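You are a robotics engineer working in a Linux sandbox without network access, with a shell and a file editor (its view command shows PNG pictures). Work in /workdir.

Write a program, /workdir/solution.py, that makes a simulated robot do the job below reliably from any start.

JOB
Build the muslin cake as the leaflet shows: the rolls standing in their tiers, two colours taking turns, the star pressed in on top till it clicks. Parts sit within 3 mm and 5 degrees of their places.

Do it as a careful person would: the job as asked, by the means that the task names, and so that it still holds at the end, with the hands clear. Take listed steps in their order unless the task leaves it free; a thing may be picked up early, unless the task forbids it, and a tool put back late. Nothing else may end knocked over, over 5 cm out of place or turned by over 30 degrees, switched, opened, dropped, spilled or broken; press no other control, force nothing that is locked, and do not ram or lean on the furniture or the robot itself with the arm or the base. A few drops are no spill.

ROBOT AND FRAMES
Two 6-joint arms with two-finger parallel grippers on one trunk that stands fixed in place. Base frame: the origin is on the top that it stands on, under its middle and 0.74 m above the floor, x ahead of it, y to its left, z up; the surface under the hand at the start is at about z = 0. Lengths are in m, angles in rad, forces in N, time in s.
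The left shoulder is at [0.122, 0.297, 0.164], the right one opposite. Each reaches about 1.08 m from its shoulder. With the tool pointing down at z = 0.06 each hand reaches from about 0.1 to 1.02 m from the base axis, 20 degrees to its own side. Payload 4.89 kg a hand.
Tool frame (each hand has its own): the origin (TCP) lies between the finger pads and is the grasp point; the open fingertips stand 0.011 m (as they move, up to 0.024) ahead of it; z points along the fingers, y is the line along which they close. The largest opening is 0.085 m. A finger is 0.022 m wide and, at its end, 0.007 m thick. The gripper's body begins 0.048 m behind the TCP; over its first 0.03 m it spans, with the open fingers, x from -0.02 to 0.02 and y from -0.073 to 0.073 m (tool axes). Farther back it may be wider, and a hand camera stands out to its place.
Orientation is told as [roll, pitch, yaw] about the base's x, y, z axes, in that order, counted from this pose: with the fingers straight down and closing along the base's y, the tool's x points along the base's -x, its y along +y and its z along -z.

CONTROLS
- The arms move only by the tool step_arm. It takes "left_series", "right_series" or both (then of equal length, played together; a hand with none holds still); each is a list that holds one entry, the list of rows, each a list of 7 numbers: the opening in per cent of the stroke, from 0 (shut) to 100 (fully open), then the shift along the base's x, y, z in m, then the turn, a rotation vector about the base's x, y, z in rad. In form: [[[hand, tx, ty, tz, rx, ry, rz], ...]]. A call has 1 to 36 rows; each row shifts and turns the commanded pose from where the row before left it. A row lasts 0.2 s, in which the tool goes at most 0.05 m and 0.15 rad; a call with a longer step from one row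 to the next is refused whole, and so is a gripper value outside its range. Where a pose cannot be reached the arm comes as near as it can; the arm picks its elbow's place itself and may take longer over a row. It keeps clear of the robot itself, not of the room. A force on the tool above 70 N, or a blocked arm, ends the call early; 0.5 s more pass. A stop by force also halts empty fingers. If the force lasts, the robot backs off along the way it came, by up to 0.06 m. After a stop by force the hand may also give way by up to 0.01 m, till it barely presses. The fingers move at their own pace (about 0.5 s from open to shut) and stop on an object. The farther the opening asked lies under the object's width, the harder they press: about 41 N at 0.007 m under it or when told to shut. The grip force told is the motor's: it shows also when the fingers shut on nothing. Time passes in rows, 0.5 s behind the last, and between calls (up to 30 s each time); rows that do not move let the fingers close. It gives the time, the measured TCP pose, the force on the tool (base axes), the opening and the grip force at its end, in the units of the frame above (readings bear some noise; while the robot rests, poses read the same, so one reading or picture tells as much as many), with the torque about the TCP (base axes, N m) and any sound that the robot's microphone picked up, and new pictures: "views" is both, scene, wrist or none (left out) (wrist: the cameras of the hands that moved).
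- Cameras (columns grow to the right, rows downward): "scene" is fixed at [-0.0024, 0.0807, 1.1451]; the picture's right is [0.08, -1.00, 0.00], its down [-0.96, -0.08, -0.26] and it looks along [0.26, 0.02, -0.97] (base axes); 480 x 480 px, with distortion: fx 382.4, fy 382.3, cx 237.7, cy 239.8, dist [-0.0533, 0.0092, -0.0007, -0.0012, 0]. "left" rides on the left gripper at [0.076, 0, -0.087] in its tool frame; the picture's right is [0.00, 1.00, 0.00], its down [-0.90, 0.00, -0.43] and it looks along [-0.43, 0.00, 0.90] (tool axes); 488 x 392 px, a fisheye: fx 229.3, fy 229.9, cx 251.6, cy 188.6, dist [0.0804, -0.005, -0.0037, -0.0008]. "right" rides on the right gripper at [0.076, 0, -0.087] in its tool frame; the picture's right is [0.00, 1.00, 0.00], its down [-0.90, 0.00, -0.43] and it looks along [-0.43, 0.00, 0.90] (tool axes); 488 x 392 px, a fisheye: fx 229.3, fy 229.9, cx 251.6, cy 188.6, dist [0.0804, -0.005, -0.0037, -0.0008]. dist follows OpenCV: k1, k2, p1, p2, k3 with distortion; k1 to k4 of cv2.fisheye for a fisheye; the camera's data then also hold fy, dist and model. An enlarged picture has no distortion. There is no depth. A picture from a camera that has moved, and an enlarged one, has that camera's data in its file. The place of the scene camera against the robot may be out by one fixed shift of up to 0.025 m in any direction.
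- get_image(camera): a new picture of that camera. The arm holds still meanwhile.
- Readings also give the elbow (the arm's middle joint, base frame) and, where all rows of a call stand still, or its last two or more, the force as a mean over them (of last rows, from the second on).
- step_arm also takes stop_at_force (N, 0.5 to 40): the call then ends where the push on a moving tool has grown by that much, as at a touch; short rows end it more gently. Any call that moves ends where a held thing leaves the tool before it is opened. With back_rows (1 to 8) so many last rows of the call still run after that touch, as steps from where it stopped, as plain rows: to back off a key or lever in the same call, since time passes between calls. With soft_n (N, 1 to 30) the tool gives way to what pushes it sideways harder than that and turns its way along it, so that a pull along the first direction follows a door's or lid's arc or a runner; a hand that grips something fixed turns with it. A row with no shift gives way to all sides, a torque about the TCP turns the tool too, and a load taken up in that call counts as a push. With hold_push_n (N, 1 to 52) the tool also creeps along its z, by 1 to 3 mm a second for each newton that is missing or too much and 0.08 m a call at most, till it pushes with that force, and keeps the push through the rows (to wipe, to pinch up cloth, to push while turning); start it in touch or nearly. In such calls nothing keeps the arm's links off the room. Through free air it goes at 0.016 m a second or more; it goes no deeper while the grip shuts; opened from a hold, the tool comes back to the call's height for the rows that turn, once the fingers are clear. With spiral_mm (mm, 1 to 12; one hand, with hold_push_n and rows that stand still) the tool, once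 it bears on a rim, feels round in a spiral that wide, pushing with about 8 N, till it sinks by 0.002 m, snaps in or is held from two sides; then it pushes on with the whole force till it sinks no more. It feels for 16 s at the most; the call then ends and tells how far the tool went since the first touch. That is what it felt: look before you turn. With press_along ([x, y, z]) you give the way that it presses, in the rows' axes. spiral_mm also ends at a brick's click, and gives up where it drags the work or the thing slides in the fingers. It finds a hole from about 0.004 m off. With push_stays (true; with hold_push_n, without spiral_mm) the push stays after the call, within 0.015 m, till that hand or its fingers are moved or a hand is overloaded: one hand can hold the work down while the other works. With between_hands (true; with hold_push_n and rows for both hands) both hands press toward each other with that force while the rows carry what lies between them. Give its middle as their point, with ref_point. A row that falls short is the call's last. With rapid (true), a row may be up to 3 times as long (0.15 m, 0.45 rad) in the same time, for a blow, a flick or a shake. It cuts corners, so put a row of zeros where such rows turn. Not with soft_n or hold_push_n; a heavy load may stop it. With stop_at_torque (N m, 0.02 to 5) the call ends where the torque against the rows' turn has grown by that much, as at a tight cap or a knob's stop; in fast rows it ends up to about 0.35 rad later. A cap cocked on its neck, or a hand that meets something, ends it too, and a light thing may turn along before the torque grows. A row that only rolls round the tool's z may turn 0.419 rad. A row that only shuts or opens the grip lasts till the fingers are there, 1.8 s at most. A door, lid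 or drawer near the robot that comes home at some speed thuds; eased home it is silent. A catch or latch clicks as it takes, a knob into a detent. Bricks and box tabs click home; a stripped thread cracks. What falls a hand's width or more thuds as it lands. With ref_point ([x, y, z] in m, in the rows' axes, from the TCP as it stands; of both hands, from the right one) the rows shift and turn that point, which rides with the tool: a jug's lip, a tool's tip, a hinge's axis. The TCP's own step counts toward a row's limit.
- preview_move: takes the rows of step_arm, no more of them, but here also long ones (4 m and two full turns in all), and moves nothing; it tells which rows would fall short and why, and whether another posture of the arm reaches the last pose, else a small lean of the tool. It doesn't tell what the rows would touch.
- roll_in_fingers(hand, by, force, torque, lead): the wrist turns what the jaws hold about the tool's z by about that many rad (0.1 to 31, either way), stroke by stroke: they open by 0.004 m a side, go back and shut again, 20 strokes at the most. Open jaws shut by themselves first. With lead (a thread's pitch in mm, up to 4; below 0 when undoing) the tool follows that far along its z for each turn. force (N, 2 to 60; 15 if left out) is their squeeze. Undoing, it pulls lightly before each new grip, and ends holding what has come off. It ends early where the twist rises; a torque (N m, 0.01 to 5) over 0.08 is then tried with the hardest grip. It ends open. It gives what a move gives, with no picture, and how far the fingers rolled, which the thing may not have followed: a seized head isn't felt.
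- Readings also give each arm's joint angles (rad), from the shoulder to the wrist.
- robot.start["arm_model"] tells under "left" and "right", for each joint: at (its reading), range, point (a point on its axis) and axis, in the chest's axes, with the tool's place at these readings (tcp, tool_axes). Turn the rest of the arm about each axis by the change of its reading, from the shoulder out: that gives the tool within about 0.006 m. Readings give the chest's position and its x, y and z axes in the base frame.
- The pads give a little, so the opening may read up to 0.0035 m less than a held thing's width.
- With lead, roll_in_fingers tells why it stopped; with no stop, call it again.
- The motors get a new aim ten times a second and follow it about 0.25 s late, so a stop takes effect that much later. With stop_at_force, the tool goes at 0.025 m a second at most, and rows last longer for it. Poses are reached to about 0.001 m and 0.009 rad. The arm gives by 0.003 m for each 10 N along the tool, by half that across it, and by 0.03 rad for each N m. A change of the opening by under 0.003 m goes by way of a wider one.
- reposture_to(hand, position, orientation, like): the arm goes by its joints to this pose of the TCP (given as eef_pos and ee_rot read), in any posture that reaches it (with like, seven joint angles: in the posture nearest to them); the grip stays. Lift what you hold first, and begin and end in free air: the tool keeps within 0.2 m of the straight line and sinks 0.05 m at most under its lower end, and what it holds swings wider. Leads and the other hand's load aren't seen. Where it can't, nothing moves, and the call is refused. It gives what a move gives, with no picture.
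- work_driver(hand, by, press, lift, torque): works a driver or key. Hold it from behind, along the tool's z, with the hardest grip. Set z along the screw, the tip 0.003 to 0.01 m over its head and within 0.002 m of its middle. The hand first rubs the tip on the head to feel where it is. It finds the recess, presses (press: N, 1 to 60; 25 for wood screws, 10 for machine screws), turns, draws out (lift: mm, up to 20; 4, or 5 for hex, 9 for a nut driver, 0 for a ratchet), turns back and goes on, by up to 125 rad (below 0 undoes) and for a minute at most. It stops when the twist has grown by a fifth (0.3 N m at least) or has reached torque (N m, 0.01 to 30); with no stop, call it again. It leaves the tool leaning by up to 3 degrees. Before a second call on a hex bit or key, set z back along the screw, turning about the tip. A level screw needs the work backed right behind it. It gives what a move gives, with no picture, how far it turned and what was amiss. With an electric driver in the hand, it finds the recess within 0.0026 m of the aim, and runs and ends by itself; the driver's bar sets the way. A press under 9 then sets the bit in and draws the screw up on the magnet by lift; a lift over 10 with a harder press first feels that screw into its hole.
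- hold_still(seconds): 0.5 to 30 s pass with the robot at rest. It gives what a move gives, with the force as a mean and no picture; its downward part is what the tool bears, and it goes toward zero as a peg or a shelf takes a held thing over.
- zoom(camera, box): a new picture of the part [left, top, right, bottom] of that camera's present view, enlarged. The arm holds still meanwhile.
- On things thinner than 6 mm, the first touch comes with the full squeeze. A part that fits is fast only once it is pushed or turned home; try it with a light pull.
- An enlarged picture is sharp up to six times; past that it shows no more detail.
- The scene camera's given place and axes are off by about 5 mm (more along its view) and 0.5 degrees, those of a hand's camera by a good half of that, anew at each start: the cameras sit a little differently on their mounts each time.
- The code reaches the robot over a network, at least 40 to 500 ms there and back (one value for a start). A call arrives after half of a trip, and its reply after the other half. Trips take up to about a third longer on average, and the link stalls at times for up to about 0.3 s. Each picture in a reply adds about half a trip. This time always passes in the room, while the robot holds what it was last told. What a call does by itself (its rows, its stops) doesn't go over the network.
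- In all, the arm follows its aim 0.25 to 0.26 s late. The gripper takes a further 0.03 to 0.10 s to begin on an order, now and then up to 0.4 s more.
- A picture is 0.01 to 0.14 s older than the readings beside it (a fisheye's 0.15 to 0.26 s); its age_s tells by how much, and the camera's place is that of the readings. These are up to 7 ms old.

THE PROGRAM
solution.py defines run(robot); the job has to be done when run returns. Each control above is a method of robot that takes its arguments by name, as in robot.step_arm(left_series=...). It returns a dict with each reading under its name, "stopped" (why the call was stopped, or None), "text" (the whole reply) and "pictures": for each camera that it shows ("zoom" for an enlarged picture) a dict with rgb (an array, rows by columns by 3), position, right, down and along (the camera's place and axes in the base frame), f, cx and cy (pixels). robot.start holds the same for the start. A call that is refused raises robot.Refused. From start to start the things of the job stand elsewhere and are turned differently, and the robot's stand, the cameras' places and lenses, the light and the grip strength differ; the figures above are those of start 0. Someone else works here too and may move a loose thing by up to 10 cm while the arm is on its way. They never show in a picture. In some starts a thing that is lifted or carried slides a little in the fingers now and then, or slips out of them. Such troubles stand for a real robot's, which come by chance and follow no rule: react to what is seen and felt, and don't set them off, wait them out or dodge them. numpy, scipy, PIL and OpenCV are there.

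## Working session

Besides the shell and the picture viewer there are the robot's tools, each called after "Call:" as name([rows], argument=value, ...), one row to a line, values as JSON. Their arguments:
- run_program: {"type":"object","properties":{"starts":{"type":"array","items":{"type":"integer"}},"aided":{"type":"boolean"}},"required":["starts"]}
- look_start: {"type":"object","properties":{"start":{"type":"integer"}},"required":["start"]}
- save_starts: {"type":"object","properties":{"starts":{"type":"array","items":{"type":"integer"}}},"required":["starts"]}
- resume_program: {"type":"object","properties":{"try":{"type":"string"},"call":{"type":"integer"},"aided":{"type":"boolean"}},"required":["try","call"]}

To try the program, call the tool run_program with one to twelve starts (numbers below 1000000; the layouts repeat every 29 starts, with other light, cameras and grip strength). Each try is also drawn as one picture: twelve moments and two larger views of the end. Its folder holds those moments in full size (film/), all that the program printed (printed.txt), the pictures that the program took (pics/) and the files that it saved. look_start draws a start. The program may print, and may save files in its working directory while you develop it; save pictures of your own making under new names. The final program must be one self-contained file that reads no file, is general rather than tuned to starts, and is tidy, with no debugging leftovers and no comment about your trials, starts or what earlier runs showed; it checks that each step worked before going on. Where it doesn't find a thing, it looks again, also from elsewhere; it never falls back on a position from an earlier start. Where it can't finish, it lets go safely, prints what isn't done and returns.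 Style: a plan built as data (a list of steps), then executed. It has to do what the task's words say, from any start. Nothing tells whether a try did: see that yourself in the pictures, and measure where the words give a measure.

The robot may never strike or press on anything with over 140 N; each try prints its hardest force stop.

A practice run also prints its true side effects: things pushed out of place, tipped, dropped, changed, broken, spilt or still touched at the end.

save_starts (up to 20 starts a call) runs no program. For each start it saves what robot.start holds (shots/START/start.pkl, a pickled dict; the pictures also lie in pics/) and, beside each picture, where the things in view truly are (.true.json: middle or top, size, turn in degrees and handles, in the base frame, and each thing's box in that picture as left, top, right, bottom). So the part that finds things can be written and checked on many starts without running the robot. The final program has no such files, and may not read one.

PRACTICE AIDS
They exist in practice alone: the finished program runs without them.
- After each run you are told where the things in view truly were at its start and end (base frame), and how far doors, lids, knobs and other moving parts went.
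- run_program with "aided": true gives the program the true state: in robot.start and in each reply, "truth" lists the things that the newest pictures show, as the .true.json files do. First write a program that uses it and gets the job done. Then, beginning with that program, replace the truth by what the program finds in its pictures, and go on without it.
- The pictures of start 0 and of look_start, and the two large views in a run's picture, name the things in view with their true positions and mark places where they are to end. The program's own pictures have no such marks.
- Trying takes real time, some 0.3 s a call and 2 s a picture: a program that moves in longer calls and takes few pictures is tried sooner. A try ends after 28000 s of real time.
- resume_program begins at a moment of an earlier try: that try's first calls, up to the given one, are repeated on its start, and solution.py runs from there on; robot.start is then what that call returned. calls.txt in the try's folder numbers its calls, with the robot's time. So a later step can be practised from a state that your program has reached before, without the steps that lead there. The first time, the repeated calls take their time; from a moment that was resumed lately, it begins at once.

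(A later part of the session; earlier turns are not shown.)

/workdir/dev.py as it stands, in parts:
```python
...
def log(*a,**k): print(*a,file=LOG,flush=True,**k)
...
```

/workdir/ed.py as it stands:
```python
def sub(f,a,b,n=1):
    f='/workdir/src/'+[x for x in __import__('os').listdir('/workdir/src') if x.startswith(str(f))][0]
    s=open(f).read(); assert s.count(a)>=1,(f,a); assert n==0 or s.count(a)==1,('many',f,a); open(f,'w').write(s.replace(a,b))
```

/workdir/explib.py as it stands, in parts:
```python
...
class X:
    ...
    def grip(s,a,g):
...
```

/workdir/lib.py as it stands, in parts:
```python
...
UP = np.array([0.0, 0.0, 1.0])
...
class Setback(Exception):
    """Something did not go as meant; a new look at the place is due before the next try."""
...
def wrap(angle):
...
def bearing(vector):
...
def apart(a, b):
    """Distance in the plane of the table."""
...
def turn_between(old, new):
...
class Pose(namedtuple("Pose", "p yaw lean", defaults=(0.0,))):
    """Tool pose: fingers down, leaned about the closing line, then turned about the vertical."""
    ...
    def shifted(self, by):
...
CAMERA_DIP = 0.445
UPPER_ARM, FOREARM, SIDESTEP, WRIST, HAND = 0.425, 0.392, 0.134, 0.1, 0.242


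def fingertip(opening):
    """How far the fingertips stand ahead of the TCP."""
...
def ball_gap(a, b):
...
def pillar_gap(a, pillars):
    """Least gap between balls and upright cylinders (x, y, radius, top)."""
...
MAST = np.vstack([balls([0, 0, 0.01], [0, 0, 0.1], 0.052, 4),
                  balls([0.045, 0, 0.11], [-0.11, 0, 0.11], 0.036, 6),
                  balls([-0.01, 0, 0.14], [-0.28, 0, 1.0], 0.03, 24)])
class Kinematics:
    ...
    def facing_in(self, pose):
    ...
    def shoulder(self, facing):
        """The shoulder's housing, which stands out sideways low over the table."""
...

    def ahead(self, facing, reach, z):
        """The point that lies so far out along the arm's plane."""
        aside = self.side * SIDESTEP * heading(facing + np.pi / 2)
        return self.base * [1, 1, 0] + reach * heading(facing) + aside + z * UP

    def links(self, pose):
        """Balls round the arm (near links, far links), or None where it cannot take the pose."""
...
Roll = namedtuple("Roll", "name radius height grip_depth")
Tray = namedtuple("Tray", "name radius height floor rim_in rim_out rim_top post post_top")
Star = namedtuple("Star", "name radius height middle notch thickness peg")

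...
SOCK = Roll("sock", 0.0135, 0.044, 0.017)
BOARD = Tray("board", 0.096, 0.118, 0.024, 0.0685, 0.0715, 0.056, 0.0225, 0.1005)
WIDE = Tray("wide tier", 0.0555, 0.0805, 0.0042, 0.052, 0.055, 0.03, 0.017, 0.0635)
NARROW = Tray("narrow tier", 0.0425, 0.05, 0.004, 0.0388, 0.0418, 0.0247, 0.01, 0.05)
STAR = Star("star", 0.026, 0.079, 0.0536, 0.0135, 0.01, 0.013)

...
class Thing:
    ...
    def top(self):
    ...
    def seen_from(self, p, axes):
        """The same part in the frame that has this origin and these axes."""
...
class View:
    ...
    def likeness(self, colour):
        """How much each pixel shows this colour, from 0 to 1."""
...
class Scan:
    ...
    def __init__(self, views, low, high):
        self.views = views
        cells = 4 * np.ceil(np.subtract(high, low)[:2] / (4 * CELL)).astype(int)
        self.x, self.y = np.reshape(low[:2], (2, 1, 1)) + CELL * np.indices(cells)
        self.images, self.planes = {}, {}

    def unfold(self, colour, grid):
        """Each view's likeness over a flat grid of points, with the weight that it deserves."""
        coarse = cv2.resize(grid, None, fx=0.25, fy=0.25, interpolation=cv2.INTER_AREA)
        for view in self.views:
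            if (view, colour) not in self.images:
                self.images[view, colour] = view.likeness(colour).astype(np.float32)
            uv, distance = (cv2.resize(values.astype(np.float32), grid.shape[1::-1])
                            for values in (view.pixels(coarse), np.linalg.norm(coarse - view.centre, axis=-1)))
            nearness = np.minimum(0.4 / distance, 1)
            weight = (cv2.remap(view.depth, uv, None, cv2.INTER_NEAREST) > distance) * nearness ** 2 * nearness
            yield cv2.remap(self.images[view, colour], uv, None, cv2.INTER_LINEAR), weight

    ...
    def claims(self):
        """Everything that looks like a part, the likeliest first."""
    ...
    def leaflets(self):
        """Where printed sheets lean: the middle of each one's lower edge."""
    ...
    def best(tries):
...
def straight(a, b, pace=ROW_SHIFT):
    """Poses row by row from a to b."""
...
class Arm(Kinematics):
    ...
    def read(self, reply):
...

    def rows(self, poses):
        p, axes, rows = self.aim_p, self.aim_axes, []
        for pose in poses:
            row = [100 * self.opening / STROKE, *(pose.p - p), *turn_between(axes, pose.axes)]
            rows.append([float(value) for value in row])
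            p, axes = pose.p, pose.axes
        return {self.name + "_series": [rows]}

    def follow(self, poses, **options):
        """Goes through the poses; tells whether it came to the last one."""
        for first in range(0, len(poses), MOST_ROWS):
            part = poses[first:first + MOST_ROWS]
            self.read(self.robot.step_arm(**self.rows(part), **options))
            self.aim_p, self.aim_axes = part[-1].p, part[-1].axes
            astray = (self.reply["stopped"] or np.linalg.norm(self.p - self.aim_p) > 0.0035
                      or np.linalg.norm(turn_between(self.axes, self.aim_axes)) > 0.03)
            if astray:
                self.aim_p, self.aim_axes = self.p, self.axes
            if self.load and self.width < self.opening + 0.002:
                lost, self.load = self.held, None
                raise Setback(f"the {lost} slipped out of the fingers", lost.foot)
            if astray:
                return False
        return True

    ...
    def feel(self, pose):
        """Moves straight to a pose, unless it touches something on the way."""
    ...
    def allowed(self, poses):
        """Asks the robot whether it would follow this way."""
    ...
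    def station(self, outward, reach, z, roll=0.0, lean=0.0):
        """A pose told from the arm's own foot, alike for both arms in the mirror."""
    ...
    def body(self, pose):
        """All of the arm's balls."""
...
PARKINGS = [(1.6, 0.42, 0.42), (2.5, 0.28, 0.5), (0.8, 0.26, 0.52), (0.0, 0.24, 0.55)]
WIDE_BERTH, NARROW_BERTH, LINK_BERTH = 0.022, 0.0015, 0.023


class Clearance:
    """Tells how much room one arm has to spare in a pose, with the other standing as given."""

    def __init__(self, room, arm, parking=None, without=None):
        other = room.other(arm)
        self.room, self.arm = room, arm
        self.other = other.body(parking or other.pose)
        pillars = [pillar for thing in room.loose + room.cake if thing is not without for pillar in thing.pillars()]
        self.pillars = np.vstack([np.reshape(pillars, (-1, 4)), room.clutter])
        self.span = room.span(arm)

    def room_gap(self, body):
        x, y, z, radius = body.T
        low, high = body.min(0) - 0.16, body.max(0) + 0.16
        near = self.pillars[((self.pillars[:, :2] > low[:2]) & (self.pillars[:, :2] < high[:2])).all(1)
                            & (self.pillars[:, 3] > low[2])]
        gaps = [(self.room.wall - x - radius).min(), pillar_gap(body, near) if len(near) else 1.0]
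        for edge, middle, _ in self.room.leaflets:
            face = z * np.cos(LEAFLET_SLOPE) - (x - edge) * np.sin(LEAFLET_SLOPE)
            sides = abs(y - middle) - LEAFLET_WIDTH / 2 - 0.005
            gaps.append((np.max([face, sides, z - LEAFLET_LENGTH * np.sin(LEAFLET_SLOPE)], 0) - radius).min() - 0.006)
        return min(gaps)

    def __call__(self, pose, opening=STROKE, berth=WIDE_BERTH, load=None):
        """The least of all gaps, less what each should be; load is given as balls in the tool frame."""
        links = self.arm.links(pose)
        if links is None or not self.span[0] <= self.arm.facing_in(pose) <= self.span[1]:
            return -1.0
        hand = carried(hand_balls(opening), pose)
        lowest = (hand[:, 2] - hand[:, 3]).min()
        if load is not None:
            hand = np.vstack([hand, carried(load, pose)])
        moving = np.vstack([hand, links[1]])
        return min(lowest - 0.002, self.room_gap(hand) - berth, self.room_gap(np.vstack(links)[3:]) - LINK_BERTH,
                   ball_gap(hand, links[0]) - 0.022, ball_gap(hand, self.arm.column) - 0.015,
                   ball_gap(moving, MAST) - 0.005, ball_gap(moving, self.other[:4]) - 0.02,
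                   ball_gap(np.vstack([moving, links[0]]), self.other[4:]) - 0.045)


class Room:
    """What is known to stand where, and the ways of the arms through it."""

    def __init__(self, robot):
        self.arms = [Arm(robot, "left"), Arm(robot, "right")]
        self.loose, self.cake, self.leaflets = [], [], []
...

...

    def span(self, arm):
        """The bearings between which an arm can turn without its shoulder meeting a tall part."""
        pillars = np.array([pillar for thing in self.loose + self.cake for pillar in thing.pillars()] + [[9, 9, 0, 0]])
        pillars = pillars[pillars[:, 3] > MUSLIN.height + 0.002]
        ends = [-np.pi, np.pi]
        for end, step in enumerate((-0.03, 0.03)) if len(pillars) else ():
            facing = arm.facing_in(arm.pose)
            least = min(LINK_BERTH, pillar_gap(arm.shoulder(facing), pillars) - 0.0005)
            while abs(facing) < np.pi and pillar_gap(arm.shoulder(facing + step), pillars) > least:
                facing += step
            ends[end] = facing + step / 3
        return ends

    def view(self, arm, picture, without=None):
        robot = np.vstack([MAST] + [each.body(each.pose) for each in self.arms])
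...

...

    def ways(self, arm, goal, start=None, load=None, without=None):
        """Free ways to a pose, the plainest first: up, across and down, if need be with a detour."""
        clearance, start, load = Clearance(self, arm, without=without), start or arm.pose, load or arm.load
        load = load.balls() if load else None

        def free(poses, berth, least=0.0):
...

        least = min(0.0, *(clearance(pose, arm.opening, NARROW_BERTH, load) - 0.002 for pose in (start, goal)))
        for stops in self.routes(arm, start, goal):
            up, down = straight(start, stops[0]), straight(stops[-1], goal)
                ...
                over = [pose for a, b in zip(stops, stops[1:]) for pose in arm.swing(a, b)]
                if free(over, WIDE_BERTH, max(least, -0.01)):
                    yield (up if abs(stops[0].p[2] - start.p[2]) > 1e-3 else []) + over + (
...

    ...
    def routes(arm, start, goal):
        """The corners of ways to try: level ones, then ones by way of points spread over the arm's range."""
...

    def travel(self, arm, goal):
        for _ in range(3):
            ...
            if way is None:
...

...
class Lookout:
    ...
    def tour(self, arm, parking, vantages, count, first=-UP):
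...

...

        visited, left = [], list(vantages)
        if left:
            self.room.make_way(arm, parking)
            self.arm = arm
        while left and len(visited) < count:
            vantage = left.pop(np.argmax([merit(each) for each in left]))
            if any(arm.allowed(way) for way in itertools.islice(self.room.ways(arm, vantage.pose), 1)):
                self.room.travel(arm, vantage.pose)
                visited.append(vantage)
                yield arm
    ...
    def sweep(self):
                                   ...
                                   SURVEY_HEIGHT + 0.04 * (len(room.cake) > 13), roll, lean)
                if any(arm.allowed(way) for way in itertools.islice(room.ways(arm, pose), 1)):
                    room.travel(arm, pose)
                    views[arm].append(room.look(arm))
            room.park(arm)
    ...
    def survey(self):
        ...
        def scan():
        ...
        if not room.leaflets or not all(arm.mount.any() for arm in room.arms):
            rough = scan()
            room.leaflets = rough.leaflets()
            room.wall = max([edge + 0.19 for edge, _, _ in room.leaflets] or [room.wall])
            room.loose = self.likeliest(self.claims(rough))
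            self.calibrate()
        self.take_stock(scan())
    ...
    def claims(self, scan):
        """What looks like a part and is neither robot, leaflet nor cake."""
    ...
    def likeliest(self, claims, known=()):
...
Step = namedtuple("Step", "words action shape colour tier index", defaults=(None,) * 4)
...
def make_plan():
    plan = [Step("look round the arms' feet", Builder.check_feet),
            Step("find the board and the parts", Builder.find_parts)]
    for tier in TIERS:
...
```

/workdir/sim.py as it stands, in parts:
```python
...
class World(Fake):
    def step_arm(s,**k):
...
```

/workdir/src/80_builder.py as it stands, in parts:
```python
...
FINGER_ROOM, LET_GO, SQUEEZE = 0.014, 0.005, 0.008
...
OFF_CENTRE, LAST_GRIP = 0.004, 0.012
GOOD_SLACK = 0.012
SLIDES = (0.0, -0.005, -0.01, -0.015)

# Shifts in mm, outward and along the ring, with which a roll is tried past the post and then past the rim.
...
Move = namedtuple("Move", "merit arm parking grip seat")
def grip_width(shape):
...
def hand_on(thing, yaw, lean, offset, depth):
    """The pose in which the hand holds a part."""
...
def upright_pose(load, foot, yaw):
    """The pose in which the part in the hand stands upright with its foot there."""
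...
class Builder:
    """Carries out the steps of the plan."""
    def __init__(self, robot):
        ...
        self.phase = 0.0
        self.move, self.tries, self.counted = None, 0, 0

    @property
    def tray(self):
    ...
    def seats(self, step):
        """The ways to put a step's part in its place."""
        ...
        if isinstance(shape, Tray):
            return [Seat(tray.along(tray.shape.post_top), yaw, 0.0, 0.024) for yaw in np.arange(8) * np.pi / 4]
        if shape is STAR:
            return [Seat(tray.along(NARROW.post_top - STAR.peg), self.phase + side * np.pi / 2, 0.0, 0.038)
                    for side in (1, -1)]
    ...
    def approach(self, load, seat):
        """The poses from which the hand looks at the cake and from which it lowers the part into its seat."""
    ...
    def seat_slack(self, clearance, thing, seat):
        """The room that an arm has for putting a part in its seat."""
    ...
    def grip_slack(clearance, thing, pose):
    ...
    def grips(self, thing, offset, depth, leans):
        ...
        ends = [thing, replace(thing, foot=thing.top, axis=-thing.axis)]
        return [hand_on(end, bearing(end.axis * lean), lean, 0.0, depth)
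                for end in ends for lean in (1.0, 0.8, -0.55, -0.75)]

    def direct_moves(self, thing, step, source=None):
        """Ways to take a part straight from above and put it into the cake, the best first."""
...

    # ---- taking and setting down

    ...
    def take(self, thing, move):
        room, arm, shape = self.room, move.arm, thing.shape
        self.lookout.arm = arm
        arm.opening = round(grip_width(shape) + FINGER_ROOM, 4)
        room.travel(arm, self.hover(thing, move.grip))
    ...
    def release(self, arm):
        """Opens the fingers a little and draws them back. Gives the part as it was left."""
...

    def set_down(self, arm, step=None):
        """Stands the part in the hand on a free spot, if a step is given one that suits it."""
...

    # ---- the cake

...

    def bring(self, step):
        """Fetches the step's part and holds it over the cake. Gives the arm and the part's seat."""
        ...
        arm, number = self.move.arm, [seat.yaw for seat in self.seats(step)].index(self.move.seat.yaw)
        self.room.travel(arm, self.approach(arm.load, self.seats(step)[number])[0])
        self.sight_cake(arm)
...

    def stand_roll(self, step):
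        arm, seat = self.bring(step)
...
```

View /workdir/runs/015_start19/film.png

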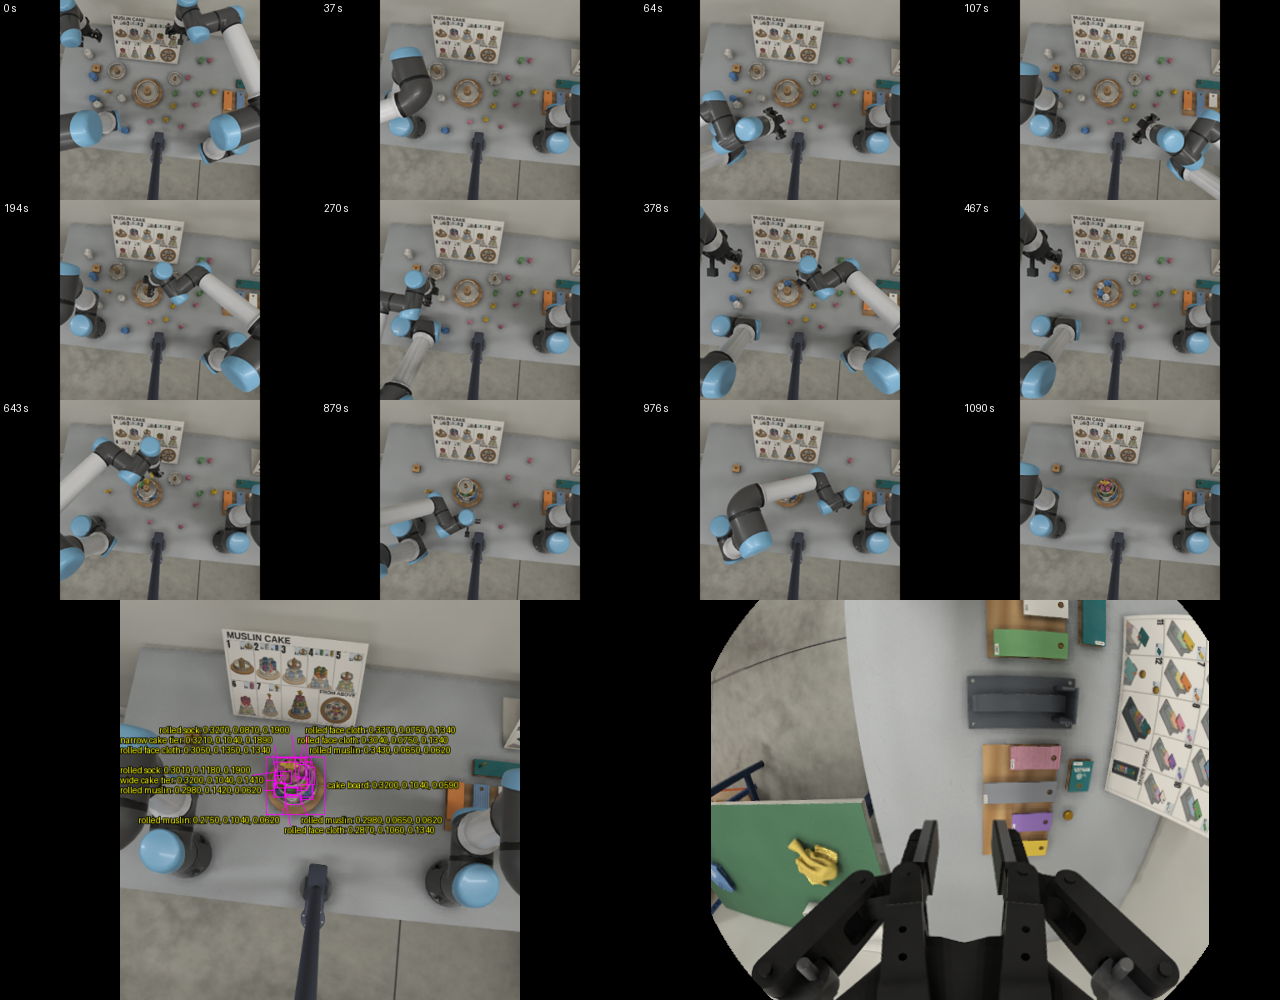

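```bash
cd /workdir && grep "pic .* zoom" runs/015_start19/log.txt | head -3; tail -22 runs/015_start19/log.txt | cut -c1-200; python3 vw.py 015_start19 0.75 $(grep "pic .* zoom" runs/015_start19/log.txt | awk '{print $2}' | sed -n '1p;2p;$p'; grep "pic .* zoom" runs/015_start19/log.txt | awk '{print $2}' | tail -2 | head -1)
```

```text
    pic 118 left zoom
    pic 122 left zoom
    pic 126 left zoom
   <blue muslin [365.2, 105.7, 24.0] ax[0.0, 0.0] s0.80>
   <white muslin [341.8, 144.7, 24.0] ax[0.0, 0.0] s0.81>
   <blue muslin [297.9, 142.3, 24.0] ax[0.0, 0.0] s0.82>
   <white muslin [274.8, 105.4, 24.0] ax[0.0, 0.0] s0.78>
   <blue muslin [297.6, 66.7, 24.0] ax[0.0, 0.0] s0.84>
   <white muslin [342.6, 66.4, 24.0] ax[0.0, 0.0] s0.79>
   <wide tier [320.5, 105.3, 100.5] ax[0.0, 0.0] s0.88>
   <yellow face cloth [354.4, 106.7, 104.7] ax[0.0, 0.0] s0.83>
   <green face cloth [337.2, 135.0, 104.7] ax[0.0, 0.0] s0.80>
   <yellow face cloth [303.0, 135.0, 104.7] ax[0.0, 0.0] s0.83>
   <green face cloth [286.9, 106.6, 104.7] ax[0.0, 0.0] s0.83>
   <yellow face cloth [303.3, 76.2, 104.7] ax[0.0, 0.0] s0.83>
   <green face cloth [336.4, 76.1, 104.7] ax[0.0, 0.0] s0.84>
   <narrow tier [320.5, 105.3, 164.0] ax[0.0, 0.0] s0.87>
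   <pink sock [344.8, 106.4, 168.0] ax[0.0, 0.0] s0.84>
   <pink sock [327.3, 129.0, 168.0] ax[0.0, 0.0] s0.84>
   <pink sock [301.2, 119.4, 168.0] ax[0.0, 0.0] s0.84>
   <pink sock [301.0, 91.9, 168.0] ax[0.0, 0.0] s0.86>
   <pink sock [326.3, 82.5, 168.0] ax[0.0, 0.0] s0.80>
   <star [320.5, 105.3, 201.0] ax[0.0, 0.0] s0.92>
leaflets [array([0.545     , 0.128     , 0.22098117]), array([ 0.525     , -0.788     ,  0.20298041])] 957
end cpu 238 wall 1719
```

View /workdir/pics/a.png

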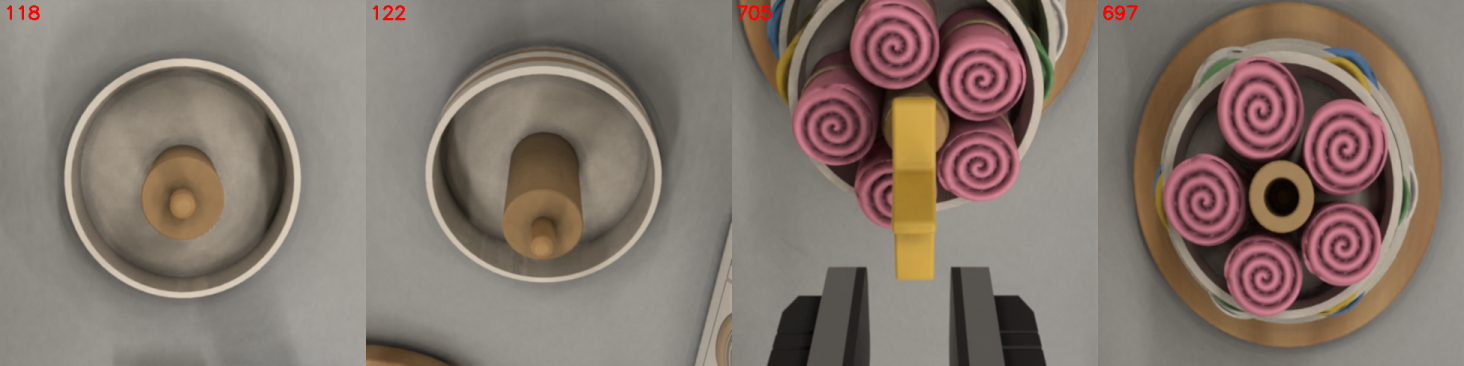

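```bash
cd /workdir && cp -r src src_015 && python3 - <<'E'
from ed import sub
import re
def between(f,a,b,new):
    import os
    f='/workdir/src/'+[x for x in os.listdir('/workdir/src') if x.startswith(str(f))][0]
    s=open(f).read(); i=s.index(a); j=s.index(b,i) if b else len(s); open(f,'w').write(s[:i]+new+s[j:])
open('ed.py','a').write('''
def between(f,a,b,new):
    f='/workdir/src/'+[x for x in __import__('os').listdir('/workdir/src') if x.startswith(str(f))][0]
    s=open(f).read(); assert s.count(a)==1,('start',a); i=s.index(a); j=s.index(b,i) if b else len(s); open(f,'w').write(s[:i]+new+s[j:])
''')
# ---- parts
sub(15,'"name radius height floor rim_in rim_out rim_top post post_top")','"name radius height floor rim_in rim_out rim_top post post_top grip_depth")')
sub(15,'"name radius height middle notch thickness peg")','"name radius height middle notch thickness peg grip_depth")')
sub(15,'0.0225, 0.1005)','0.0225, 0.1005, 0.024)'); sub(15,'0.017, 0.0635)','0.017, 0.0635, 0.024)'); sub(15,'0.01, 0.05)','0.01, 0.05, 0.024)'); sub(15,'0.01, 0.013)','0.01, 0.013, 0.038)')
# ---- scan memory
sub(30,'self.images, self.planes = {}, {}','self.colour, self.images, self.planes = None, [], {}')
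sub(30,'''        for view in self.views:
            if (view, colour) not in self.images:
                self.images[view, colour] = view.likeness(colour).astype(np.float32)
''','''        if colour != self.colour:
            self.colour, self.images = colour, [view.likeness(colour).astype(np.float32) for view in self.views]
        for view, image in zip(self.views, self.images):
''')
sub(30,'cv2.remap(self.images[view, colour], uv','cv2.remap(image, uv')
# ---- arm
sub(50,'''            self.read(self.robot.step_arm(**self.rows(part), **options))
''','''            self.read(self.robot.step_arm(**self.rows(part), **options))
''')
# ---- room
between(60,'class Clearance:','    def room_gap','''class Clearance:
    """Tells how much room one arm has to spare in a pose, with the other standing as given."""

    def __init__(self, room, arm, parking=None, without=None, give=0.0, grown=False):
        other = room.other(arm)
        self.room, self.arm, self.give = room, arm, give
        self.other = other.body(parking or other.pose)
        pillars = [pillar for thing in room.loose + room.cake if thing is not without for pillar in thing.pillars()]
        self.pillars = np.vstack([np.reshape(pillars, (-1, 4)), room.clutter])
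        self.span = room.grown_span(arm) if grown else room.span(arm)

''')
between(60,'        return min(lowest - 0.002','class Room','''        gaps = (self.room_gap(np.vstack(links)[3:]) - LINK_BERTH, ball_gap(moving, MAST) - 0.005,
                ball_gap(hand, links[0]) - 0.022, ball_gap(hand, self.arm.column) - 0.015,
                ball_gap(moving, self.other[:4]) - 0.02,
                ball_gap(np.vstack([moving, links[0]]), self.other[4:]) - 0.045)
        return min(lowest - 0.002, self.room_gap(hand) - berth, min(gaps) + self.give)


''')
between(60,'    def span(self, arm):','    def view(','''    def span(self, arm):
        """The bearings between which an arm can turn without its shoulder meeting a tall part."""
        pillars = [pillar for thing in self.loose + self.cake for pillar in thing.pillars()]
        return arm.swivel(arm.facing_in(arm.pose), [pillar for pillar in pillars if pillar[3] > UNDER_SHOULDER])

    def grown_span(self, arm):
        """The bearings that will be left to an arm that works at the finished cake."""
        if not self.cake:
            return self.span(arm)
        middle = self.cake[0].foot
        ends = arm.swivel(wrap(arm.facing(middle)), [[*middle[:2], BOARD.rim_in, 1.0]])
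        return np.clip(ends, *self.span(arm))

''')
sub(10,'''    def ahead(self, facing''','''    def swivel(self, start, pillars):
        """How far the arm can turn either way from a bearing before its shoulder comes near these pillars."""
        pillars, ends = np.reshape(pillars, (-1, 4)), [-np.pi, np.pi]
        pillars = pillars[np.hypot(*(pillars[:, :2] - self.base[:2]).T) - pillars[:, 2] < 0.214 + LINK_BERTH]
        for end, step in enumerate((-0.03, 0.03)) if len(pillars) else ():
            facing, least = start, min(LINK_BERTH, pillar_gap(self.shoulder(start), pillars) - 0.0005)
            while abs(facing) < np.pi and pillar_gap(self.shoulder(facing + step), pillars) > least:
                facing += step
            ends[end] = facing + step / 3
        return ends

    def ahead(self, facing''')
sub(10,'''UPPER_ARM, FOREARM, SIDESTEP, WRIST, HAND = 0.425, 0.392, 0.134, 0.1, 0.242
''','''UPPER_ARM, FOREARM, SIDESTEP, WRIST, HAND = 0.425, 0.392, 0.134, 0.1, 0.242
UNDER_SHOULDER = 0.077
WIDE_BERTH, NARROW_BERTH, LINK_BERTH = 0.022, 0.0015, 0.023
''')
sub(60,'''WIDE_BERTH, NARROW_BERTH, LINK_BERTH = 0.022, 0.0015, 0.023
''','''# By how much the berths may shrink, step by step, for a way that must be gone.
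GIVES = (0.0, 0.006, 0.012)
''')
sub(60,'def ways(self, arm, goal, start=None, load=None, without=None):','def ways(self, arm, goal, start=None, load=None, without=None, give=0.0):')
sub(60,'''        clearance, start, load = Clearance(self, arm, without=without), start or arm.pose, load or arm.load
''','''        clearance, start, load = Clearance(self, arm, None, without, give), start or arm.pose, load or arm.load
''')
sub(60,'''        least = min(0.0, *(clearance(pose, arm.opening, NARROW_BERTH, load) - 0.002 for pose in (start, goal)))
        for stops in self.routes(arm, start, goal):''','''        least = min(0.0, *(clearance(pose, arm.opening, NARROW_BERTH, load) - 0.002 for pose in (start, goal)))
        for stops in self.routes(arm, start, goal) if clearance(goal, arm.opening, NARROW_BERTH) > -0.02 else ():''')
sub(60,'free(over, WIDE_BERTH, max(least, -0.01))','free(over, WIDE_BERTH - give, max(least, -0.01))')
between(60,'    def travel(self, arm, goal):',None,'''    def try_travel(self, arm, goal, gives=GIVES[:1]):
        """Moves an arm to a pose by a free way; tells whether it came there."""
        for _ in range(3):
            if arm.is_at(goal):
                break
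            ways = (way for give in gives for way in itertools.islice(self.ways(arm, goal, give=give), 8))
            way = next(filter(arm.allowed, ways), None)
            if way is None:
                break
            if not arm.follow(way) and arm.reply["stopped"]:
                raise Setback(f"the {arm.name} arm was stopped: {arm.reply['stopped']}", arm.p)
        return arm.is_at(goal)

    def travel(self, arm, goal):
        if not self.try_travel(arm, goal, GIVES):
            raise Setback(f"the {arm.name} arm has no free way")

    def parkings(self, arm):
        """Where an arm may wait, the best place first."""
        low, high = sorted(-arm.side * np.array(self.span(arm)))
        first, last = sorted(-arm.side * np.array(self.grown_span(arm)))
        return [arm.station(np.clip(np.clip(outward, first + 0.05, last - 0.05), low + 0.05, high - 0.05), reach, z)
                for outward, reach, z in PARKINGS]

    def park(self, arm):
        return any(self.try_travel(arm, parking, GIVES) for parking in self.parkings(arm))

    def make_way(self, arm, parking):
        """Parks the other arm as given, if need be after this one; tells whether that could be done."""
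        other = self.other(arm)
        return self.try_travel(other, parking) or (self.park(arm) and self.try_travel(other, parking, GIVES))

    def free_spots(self, thing):
        """Places where a part could be set down, those with much room near the cake first."""
        clearance = Clearance(self, self.arms[0], without=thing)
        middle, ys = self.cake[0].foot, [part.foot[1] for part in self.loose + self.cake]
        keep_off = [(middle, BOARD.radius + 0.07), (thing.middle, 0.08), (MAST[0], 0.17)]
        keep_off += [(arm.base, 0.245 + thing.shape.radius) for arm in self.arms]
        spots = []
        for spot in itertools.product(np.arange(0.14, 0.52, 0.02), np.arange(min(*ys, -0.3), max(*ys, 0.3), 0.02), [0]):
            gap = clearance.room_gap(np.array([[*spot[:2], 0.01, thing.shape.radius]]))
            if gap > 0.025 and all(apart(spot, place) > distance for place, distance in keep_off):
                spots.append((apart(spot, middle) + 0.3 * apart(spot, thing.middle) - 5 * min(gap, 0.06), spot))
        return [np.array(spot) for _, spot in sorted(spots)]
''')
sub(50,'''    def rows(self, poses):''','''    def is_at(self, pose):
        return np.linalg.norm(self.p - pose.p) < 0.004 and np.linalg.norm(turn_between(self.axes, pose.axes)) < 0.03

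    def rows(self, poses):''')
# ---- lookout
sub(70,'''        if left:
            self.room.make_way(arm, parking)
            self.arm = arm
''','''        if not left or not self.room.make_way(arm, parking):
            return
        self.arm = arm
''')
sub(70,'''            if any(arm.allowed(way) for way in itertools.islice(self.room.ways(arm, vantage.pose), 1)):
                self.room.travel(arm, vantage.pose)
''','''            if self.room.try_travel(arm, vantage.pose):
''')
sub(70,'''                if any(arm.allowed(way) for way in itertools.islice(room.ways(arm, pose), 1)):
                    room.travel(arm, pose)
''','''                if room.try_travel(arm, pose):
''')
sub(70,'''            rough = scan()
            room.leaflets = rough.leaflets()
            room.wall = max([edge + 0.19 for edge, _, _ in room.leaflets] or [room.wall])
            room.loose = self.likeliest(self.claims(rough))
''','''            room.leaflets = scan().leaflets()
            room.wall = max([edge + 0.19 for edge, _, _ in room.leaflets] or [room.wall])
            room.loose = self.likeliest(self.claims(scan()))
''')
# ---- builder
sub(80,'''        self.move, self.tries, self.counted = None, 0, 0
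''','''        self.move, self.tries, self.clicked = None, 0, False
''')
sub(80,'yaw, 0.0, 0.024) for yaw in np.arange(8)','yaw, 0.0, shape.grip_depth) for yaw in np.arange(8)')
sub(80,'self.phase + side * np.pi / 2, 0.0, 0.038)','self.phase + side * np.pi / 2, 0.0, STAR.grip_depth)')
sub(80,'''        return [hand_on(end, bearing(end.axis * lean), lean, 0.0, depth)
                for end in ends for lean in (1.0, 0.8, -0.55, -0.75)]''','''        return [hand_on(end, bearing(end.axis * lean), lean, 0.0, each)
                for end in ends for lean in (1.0, 0.8, -0.55, -0.75) for each in (depth, 1.3 * depth)]''')
between(80,'    def direct_moves(','    # ---- taking and setting down','''    def handy(self, thing):
        """Whether an arm that can work at the finished cake could easily take a part straight from above."""
        room, over = self.room, self.room.cake[0].foot + 0.3 * UP
        for arm in room.arms * bool(thing.upright):
            clearance = Clearance(room, arm, room.parkings(room.other(arm))[0], thing, grown=True)
            works = all(any(clearance(Pose(over, yaw + turned), 0.04) > 0 for turned in (0, np.pi)) for yaw in (0, 1, 2))
            if works and any(self.grip_slack(clearance, thing, pose) > 0.004 and clearance(pose.shifted(0.2 * UP)) > 0
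                             for pose in self.grips(thing, 0.0, thing.shape.grip_depth, [0.0])):
                return True
        return False

    def direct_moves(self, clearance, parking, thing, step):
        """Ways for an arm to take a part straight from above and put it into the cake."""
        arm, grips = clearance.arm, {}
        for seat in self.seats(step) if thing.upright else ():
            slack = self.seat_slack(clearance, thing, seat)
            if slack <= 0:
                continue
            if seat.offset not in grips:
                grips[seat.offset] = [(self.grip_slack(clearance, thing, pose), pose)
                                      for pose in self.grips(thing, seat.offset, seat.depth, [0.0])]
            for room_to_grip, pose in grips[seat.offset]:
                if room_to_grip > 0:
                    effort = (0.001 * abs(wrap(pose.yaw - seat.yaw)) + 0.0005 * abs(wrap(pose.yaw - arm.pose.yaw))
                              + 0.004 * (arm is not self.lookout.arm) + 0.001 * (seat.offset < 0)
                              + 0.008 * (arm.links(pose.shifted(0.2 * UP)) is None))
                    yield Move(min(slack, room_to_grip, GOOD_SLACK) - effort, arm, parking, pose, seat)

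    def relay_moves(self, clearance, parking, thing, step):
        """Ways for an arm to take a part somehow, so as to stand it somewhere else."""
        for pose in self.grips(thing, 0.0, thing.shape.grip_depth, (0.0, 0.25, -0.25, 0.5, -0.5, 0.75, -0.7, 1.0)):
            slack = self.grip_slack(clearance, thing, pose)
            if slack > -0.002:
                yield Move(min(slack, 0.02) - 0.012 * abs(pose.lean), clearance.arm, parking, pose, None)

    def moves(self, planner, things, step):
        """Parts with moves to make with them: a few good ones for each parking, the tight ones last."""
        room, tight = self.room, []
        for number, thing in itertools.product(range(len(PARKINGS)), things):
            moves = []
            for arm in room.arms:
                parking = room.parkings(room.other(arm))[number]
                found = planner(Clearance(room, arm, parking, thing), parking, thing, step)
                moves += sorted(found, key=lambda move: -move.merit)[:12:3]
            for move in sorted(moves, key=lambda move: -move.merit):
                if move.merit > 0.002:
                    yield thing, move
                else:
                    tight.append((thing, move))
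        yield from sorted(tight, key=lambda pair: -pair[1].merit)[:12]

    def workable(self, thing, move):
        """Parks the other arm for a move, and tells whether all the ways of that move are free."""
        room, arm = self.room, move.arm
        if not room.make_way(arm, move.parking):
            return False
        hover, load = self.hover(thing, move.grip), thing.seen_from(move.grip.p, move.grip.axes)
        if move.seat and not any(room.ways(arm, self.approach(load, move.seat)[0], hover, load, thing)):
            return False
        way = next(room.ways(arm, hover), None)
        return way is not None and arm.allowed(way[::2] + straight(hover, move.grip, 0.01))

    def choose(self, step):
        """A part and a move with it: into the cake, else to a better spot, else out of the way of the part needed."""
        room = self.room
        things = [thing for thing in room.loose if thing.kind == (step.shape, step.colour)]
        things.sort(key=lambda thing: apart(thing.foot, self.tray.foot))

        def distance(other):
            gaps = [apart(other.middle, thing.middle) - 0.13 for thing in things]
            gaps += [apart(other.middle, arm.base) - 0.27 for arm in room.arms if other.top[2] > UNDER_SHOULDER]
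            return min(gaps)

        others = sorted((other for other in room.loose if things and other not in things and distance(other) < 0),
                        key=distance)
        for planner, some in [(self.direct_moves, things), (self.relay_moves, things), (self.relay_moves, others)]:
            for thing, move in self.moves(planner, some, step):
                if self.workable(thing, move):
                    return thing, move
        raise Setback(f"no {step.colour} {step.shape.name} is in sight and reach")

''')
between(80,'    def set_down(self, arm','    # ---- the cake','''    def set_down(self, arm):
        """Stands the part in the hand on a free spot, if possible one from which it is easy to take."""
        room, clearance = self.room, Clearance(self.room, arm)
        opening = grip_width(arm.load.shape) + LET_GO
        spots, misses = room.free_spots(arm.held), Counter()
        for choosy, spot in itertools.product((True, False), spots):
            poses = [upright_pose(arm.load, spot, yaw) for yaw in arm.pose.yaw + np.arange(12) * np.pi / 6]
            poses = [pose for pose in poses if misses[choosy] < 12 and clearance(pose, opening, 0.008) > 0.004]
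            for pose in sorted(poses, key=lambda pose: abs(wrap(pose.yaw - arm.pose.yaw)))[:3]:
                standing = replace(arm.load, foot=spot, axis=UP, yaw=pose.yaw)
                if clearance(self.hover(standing, pose), opening) < 0.004 or (choosy and not self.handy(standing)):
                    continue
                if room.try_travel(arm, pose.shifted(0.03 * UP), GIVES[:1] if choosy else GIVES):
                    arm.feel(pose.shifted(-0.02 * UP))
                    self.release(arm)
                    room.loose.append(standing)
                    return
                misses[choosy] += 1
        raise Setback(f"there is no free spot for the {arm.load}")

''')
between(80,'    def bring(self, step):','        self.room.travel(arm, self.approach','''    def fetch(self, step):
        """Gets the step's part into a hand that can put it in its seat."""
        for _ in range(RELAYS):
            if not any(arm.load for arm in self.room.arms):
                self.take(*self.choose(step))
            if self.move.seat:
                return
            self.set_down(self.move.arm)
        raise Setback(f"no {step.colour} {step.shape.name} can be brought to the cake")

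    def bring(self, step):
        """Holds the step's part over its place in the cake. Gives the arm and the part's seat."""
        self.fetch(step)
        arm, number = self.move.arm, [seat.yaw for seat in self.seats(step)].index(self.move.seat.yaw)
''')
sub(80,'''        self.lookout.arm = arm
        arm.opening''','''        self.move, self.lookout.arm = move, arm
        arm.opening''')
sub(80,'GOOD_SLACK = 0.012\n','GOOD_SLACK = 0.012\nRELAYS = 5\n')
sub(80,'''    def stand_roll(self, step):''','''    def gather(self, step):
        """Where the cake will stand in the way of a shoulder, moves the parts that it would cut off."""
        room = self.room
        if all(np.allclose(room.grown_span(arm), room.span(arm), atol=0.1) for arm in room.arms):
            return
        for arm in room.arms:
            if arm.load:
                self.set_down(arm)
        for thing in sorted(room.loose, key=lambda thing: -apart(thing.foot, self.tray.foot)):
            moves = () if self.handy(thing) else self.moves(self.relay_moves, [thing], step)
            move = next((move for _, move in moves if self.workable(thing, move)), None)
            if move:
                self.take(thing, move)
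                self.set_down(move.arm)

    def stand_roll(self, step):''')
sub(90,'''            Step("find the board and the parts", Builder.find_parts)]''','''            Step("find the board and the parts", Builder.find_parts),
            Step("move the parts that the cake would cut off", Builder.gather)]''')
E
sed -n '/    def stand_roll/,$p' src/80_builder.py | head -5
```

```text
    def stand_roll(self, step):
        arm, seat = self.bring(step)
        tray, last = step.tier.tray, step.index == step.tier.count - 1
        angle, foot = self.slot(step.tier, step.index)
        out, onward = heading(angle), heading(angle + np.pi / 2)
```

```bash
cd /workdir && cat > t_ring.py <<'E'
import vw,sys,re,numpy as np,glob
# deviation of rolls from a regular ring, by the truth seen when the next tier / star was brought; and fit offsets after release
for run in sys.argv[1:]:
    D=vw.load(run); best={}
    for d in D:
        T=d['truth']
        for name,z,tray,n in(('rolled muslin',.062,'cake board',6),('rolled face cloth',.134,'wide cake tier',6),('rolled sock',.19,'narrow cake tier',5)):
            P=[t for t in T if t['name']==name and abs(t['centre'][2]-z)<.012]; c=[t for t in T if t['name']==tray]
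            if c and len(P)>=max(2,len(best.get(name,[[]])[0])): best[name]=(P,c[0],n)
    o=[]
    for name,(P,c,n) in best.items():
        q=np.array([complex(*(np.array(t['centre'])-c['centre'])[:2]) for t in P])*1e3
        ph=np.angle((q**n/abs(q)**n).sum())/n; k=np.round((np.angle(q)-ph)*n/2/np.pi); dev=q-abs(q).mean()*np.exp(1j*(ph+k*2*np.pi/n))
        o.append('%s n%d r%.1f ph%.1f dev%.1f tilt%d z%s'%(name[7:],len(P),abs(q).mean(),np.degrees(ph),abs(dev).max(),max(t['tilt'] for t in P),sorted({round(t['centre'][2]*1e3) for t in P})))
    L=open(f'runs/{run}/log.txt').read()
    off=[round(float(np.linalg.norm(np.subtract(eval(a),eval(b)))),1) for a,b in re.findall(r'fit_roll <[a-z ]+ (\[[^]]*\]).*-> <[a-z ]+ (\[[^]]*\]).*\n==',L) if eval(a)[2]>20]
    print(run,' | '.join(o),'\n   off',off)
E
python3 t_ring.py 015_start1 015_start8 015_start16 015_start19 014_start12 014_start2 014_start4; grep -n "STOP\|stopped in row" runs/015_start1/log.txt | cut -c1-170 | head -40
```

```text
015_start1 muslin n6 r44.9 ph-0.1 dev1.7 tilt0 z[62] | face cloth n6 r34.5 ph-1.2 dev2.8 tilt0 z[134] 
   off [0.3, 1.5, 0.7, 2.2, 1.8, 0.1, 0.5, 0.1, 1.1, 0.8, 0.4, 0.9, 1.7, 0.5, 0.1, 0.4, 1.2]
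015_start8 muslin n6 r45.2 ph-0.0 dev1.2 tilt0 z[62] | face cloth n4 r34.7 ph1.0 dev1.9 tilt0 z[134] 
   off [0.9, 0.9, 0.9, 0.1, 0.9, 0.6, 0.9, 0.3, 0.2, 1.0]
015_start16 muslin n6 r45.1 ph-0.2 dev1.3 tilt0 z[62] | face cloth n6 r33.9 ph0.4 dev2.7 tilt0 z[134] 
   off [1.2, 0.9, 1.0, 0.5, 0.4, 0.7, 0.3, 1.0, 0.8, 1.0, 1.4, 0.6, 1.4, 1.4]
015_start19 muslin n6 r44.9 ph0.1 dev1.0 tilt0 z[62] | face cloth n6 r34.2 ph-0.7 dev3.0 tilt0 z[134] 
   off [0.8, 1.1, 2.4, 0.4, 0.5, 0.8, 0.7, 0.3, 0.2, 1.2, 0.8, 1.4, 0.5, 0.8, 0.5, 0.8, 1.6]
014_start12 muslin n6 r45.9 ph0.1 dev1.9 tilt0 z[62] | face cloth n6 r34.8 ph0.2 dev2.9 tilt0 z[134] 
   off [1.1, 0.2, 3.5, 0.5, 0.3, 1.3, 1.0, 0.3, 1.5, 0.5, 0.8, 0.1, 0.4, 0.9, 1.2, 1.2]
014_start2 muslin n6 r46.0 ph0.6 dev1.1 tilt0 z[62] | face cloth n6 r34.9 ph0.6 dev1.6 tilt0 z[134] 
   off [0.8, 0.6, 0.9, 0.1, 0.6, 0.8, 1.6, 0.9, 0.2, 1.4, 0.9, 0.9, 0.2, 1.0, 0.5, 0.1]
014_start4  
   off []
176:    mv 217 l 15 P([456.1, 484.7, 94.7],0.49,0.00) err [-0.2, -0.2, 2.4] [-1, 0, 0] F [0.0, -0.2, 0.5] w 43.4 stop_at_force soft_n stopped in row 15 (left hand): the f
207:    mv 240 l 14 P([429.7, 525.2, 95.6],1.53,0.00) err [-0.3, -0.1, 1.1] [-3, 1, -1] F [0.1, -0.5, -0.1] w 43.2 stop_at_force soft_n stopped in row 14 (left hand): the
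241:    mv 268 l 14 P([381.9, 523.2, 95.7],2.57,-0.00) err [-0.1, -0.3, 5.4] [0, 0, -6] F [0.4, 0.3, 0.1] w 42.9 stop_at_force soft_n stopped in row 13 (left hand): the f
242:    mv 269 l 4 P([381.8, 522.9, 95.0],2.56,-0.00) err [0.0, -0.1, 6.1] [0, 0, 0] F [0.1, 0.8, 0.9] w 42.9 stop_at_force soft_n stopped in row 3 (left hand): the force
274:    mv 293 l 15 P([361.9, 480.7, 94.7],0.46,-0.00) err [-0.7, 0.5, 2.0] [0, 0, 2] F [-1.0, 0.2, 0.9] w 43.5 stop_at_force soft_n stopped in row 15 (left hand): the fo
295:    mv 315 l 10 P([141.8, 603.2, 65.0],1.05,0.25) err [0.2, 0.4, 7.7] [-1, -2, -4] F [-0.9, 0.6, 1.1] w 43.9 stop_at_force stopped in row 9 (left hand): the force on 
327:    mv 341 l 14 P([386.6, 440.4, 94.8],1.50,0.00) err [-0.6, -0.9, 1.6] [-2, 2, -2] F [-0.8, 0.1, 0.8] w 43.7 stop_at_force soft_n stopped in row 14 (left hand): the 
473:    mv 449 l 12 P([388.6, 514.5, 162.4],2.57,0.00) err [0.2, -0.1, 1.1] [1, -3, -2] F [-0.1, 0.7, 0.3] w 32.7 stop_at_force soft_n stopped in row 12 (left hand): the 
499:    mv 467 l 24 P([369.3, 480.8, 231.3],0.46,-0.00) err [21.5, 7.6, 11.0] [1, -2, 2] F [0.5, 0.2, 0.3] w 32.1 stop_at_force stopped in row 20 (left hand): the force o
500:    mv 468 l 17 P([390.8, 488.4, 196.8],0.46,-0.00) err [0.1, 0.0, 45.4] [0, 0, 0] F [-1.6, 0.2, 0.5] w 32.1 stop_at_force soft_n stopped in row 3 (left hand): the fo
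505:    mv 473 l 12 P([372.4, 482.3, 163.9],0.46,-0.00) err [-0.8, 0.0, 2.0] [0, 1, -6] F [0.1, -0.4, -0.4] w 32.1 stop_at_force soft_n stopped in row 12 (left hand): the
522:    mv 489 l 10 P([141.9, 176.7, 50.6],2.09,-0.25) err [-0.4, -0.7, 7.9] [-1, -3, -1] F [0.2, -0.2, 0.3] w 32.5 stop_at_force stopped in row 9 (left hand): the force 
545:    mv 506 l 25 P([391.9, 447.8, 229.8],1.50,-0.00) err [4.7, 22.4, 10.9] [3, 2, -1] F [-0.4, -0.9, 1.1] w 33.0 stop_at_force stopped in row 21 (left hand): the force
546:    mv 507 l 17 P([396.6, 470.2, 195.3],1.49,-0.01) err [0.0, -0.1, 45.4] [0, 2, 0] F [0.3, 0.0, 0.1] w 33.0 stop_at_force soft_n stopped in row 3 (left hand): the fo
553:    mv 514 l 12 P([393.1, 452.2, 162.2],1.50,-0.00) err [-1.1, -1.3, 15.1] [-4, -4, -1] F [-0.2, -1.0, 0.0] w 33.0 stop_at_force soft_n stopped in row 8 (left hand): 
581:    mv 534 l 24 P([428.6, 451.5, 237.4],2.09,0.00) err [-13.8, 22.6, 10.9] [-9, 1, -1] F [-0.1, 0.4, 0.0] w 32.3 stop_at_force stopped in row 19 (left hand): the forc
582:    mv 535 l 17 P([414.8, 474.1, 202.9],2.09,0.01) err [-0.1, -0.1, 45.2] [1, 2, 0] F [-0.6, -0.1, 0.6] w 32.3 stop_at_force soft_n stopped in row 3 (left hand): the 
587:    mv 540 l 7 P([427.0, 454.2, 185.6],2.09,0.00) err [-0.1, -0.6, 1.8] [-1, 0, -1] F [0.5, -0.2, -0.3] w 32.3 stop_at_force soft_n stopped in row 7 (left hand): the 
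704:    mv 629 l 11 P([385.2, 498.5, 215.1],2.98,-0.00) err [1.0, -0.3, 2.4] [5, -3, 7] F [0.2, 0.7, 0.3] w 27.0 stop_at_force soft_n stopped in row 11 (left hand): the f
733:    mv 651 l 11 P([388.1, 465.7, 216.1],-2.07,0.00) err [-0.3, 0.1, 5.7] [1, -3, 6] F [-0.3, 0.4, -0.2] w 26.5 stop_at_force soft_n stopped in row 10 (left hand): the
734:    mv 652 l 4 P([387.8, 465.8, 216.4],-2.06,0.01) err [0.0, 0.0, 5.4] [-1, -2, 0] F [-0.9, -0.5, 1.1] w 26.5 stop_at_force soft_n stopped in row 3 (left hand): the f
751:    mv 669 l 10 P([263.6, 327.9, 42.7],2.62,-0.25) err [0.0, -0.6, 8.1] [-3, -1, 0] F [-0.3, -0.1, 0.9] w 26.5 stop_at_force stopped in row 9 (left hand): the force o
804:    mv 714 l 9 P([410.0, 484.1, 261.1],1.57,-0.01) err [-0.0, -0.7, 4.7] [1, -2, 2] F [0.2, -0.2, 0.5] w 9.9 stop_at_force soft_n stopped in row 9 (left hand): the fo
```

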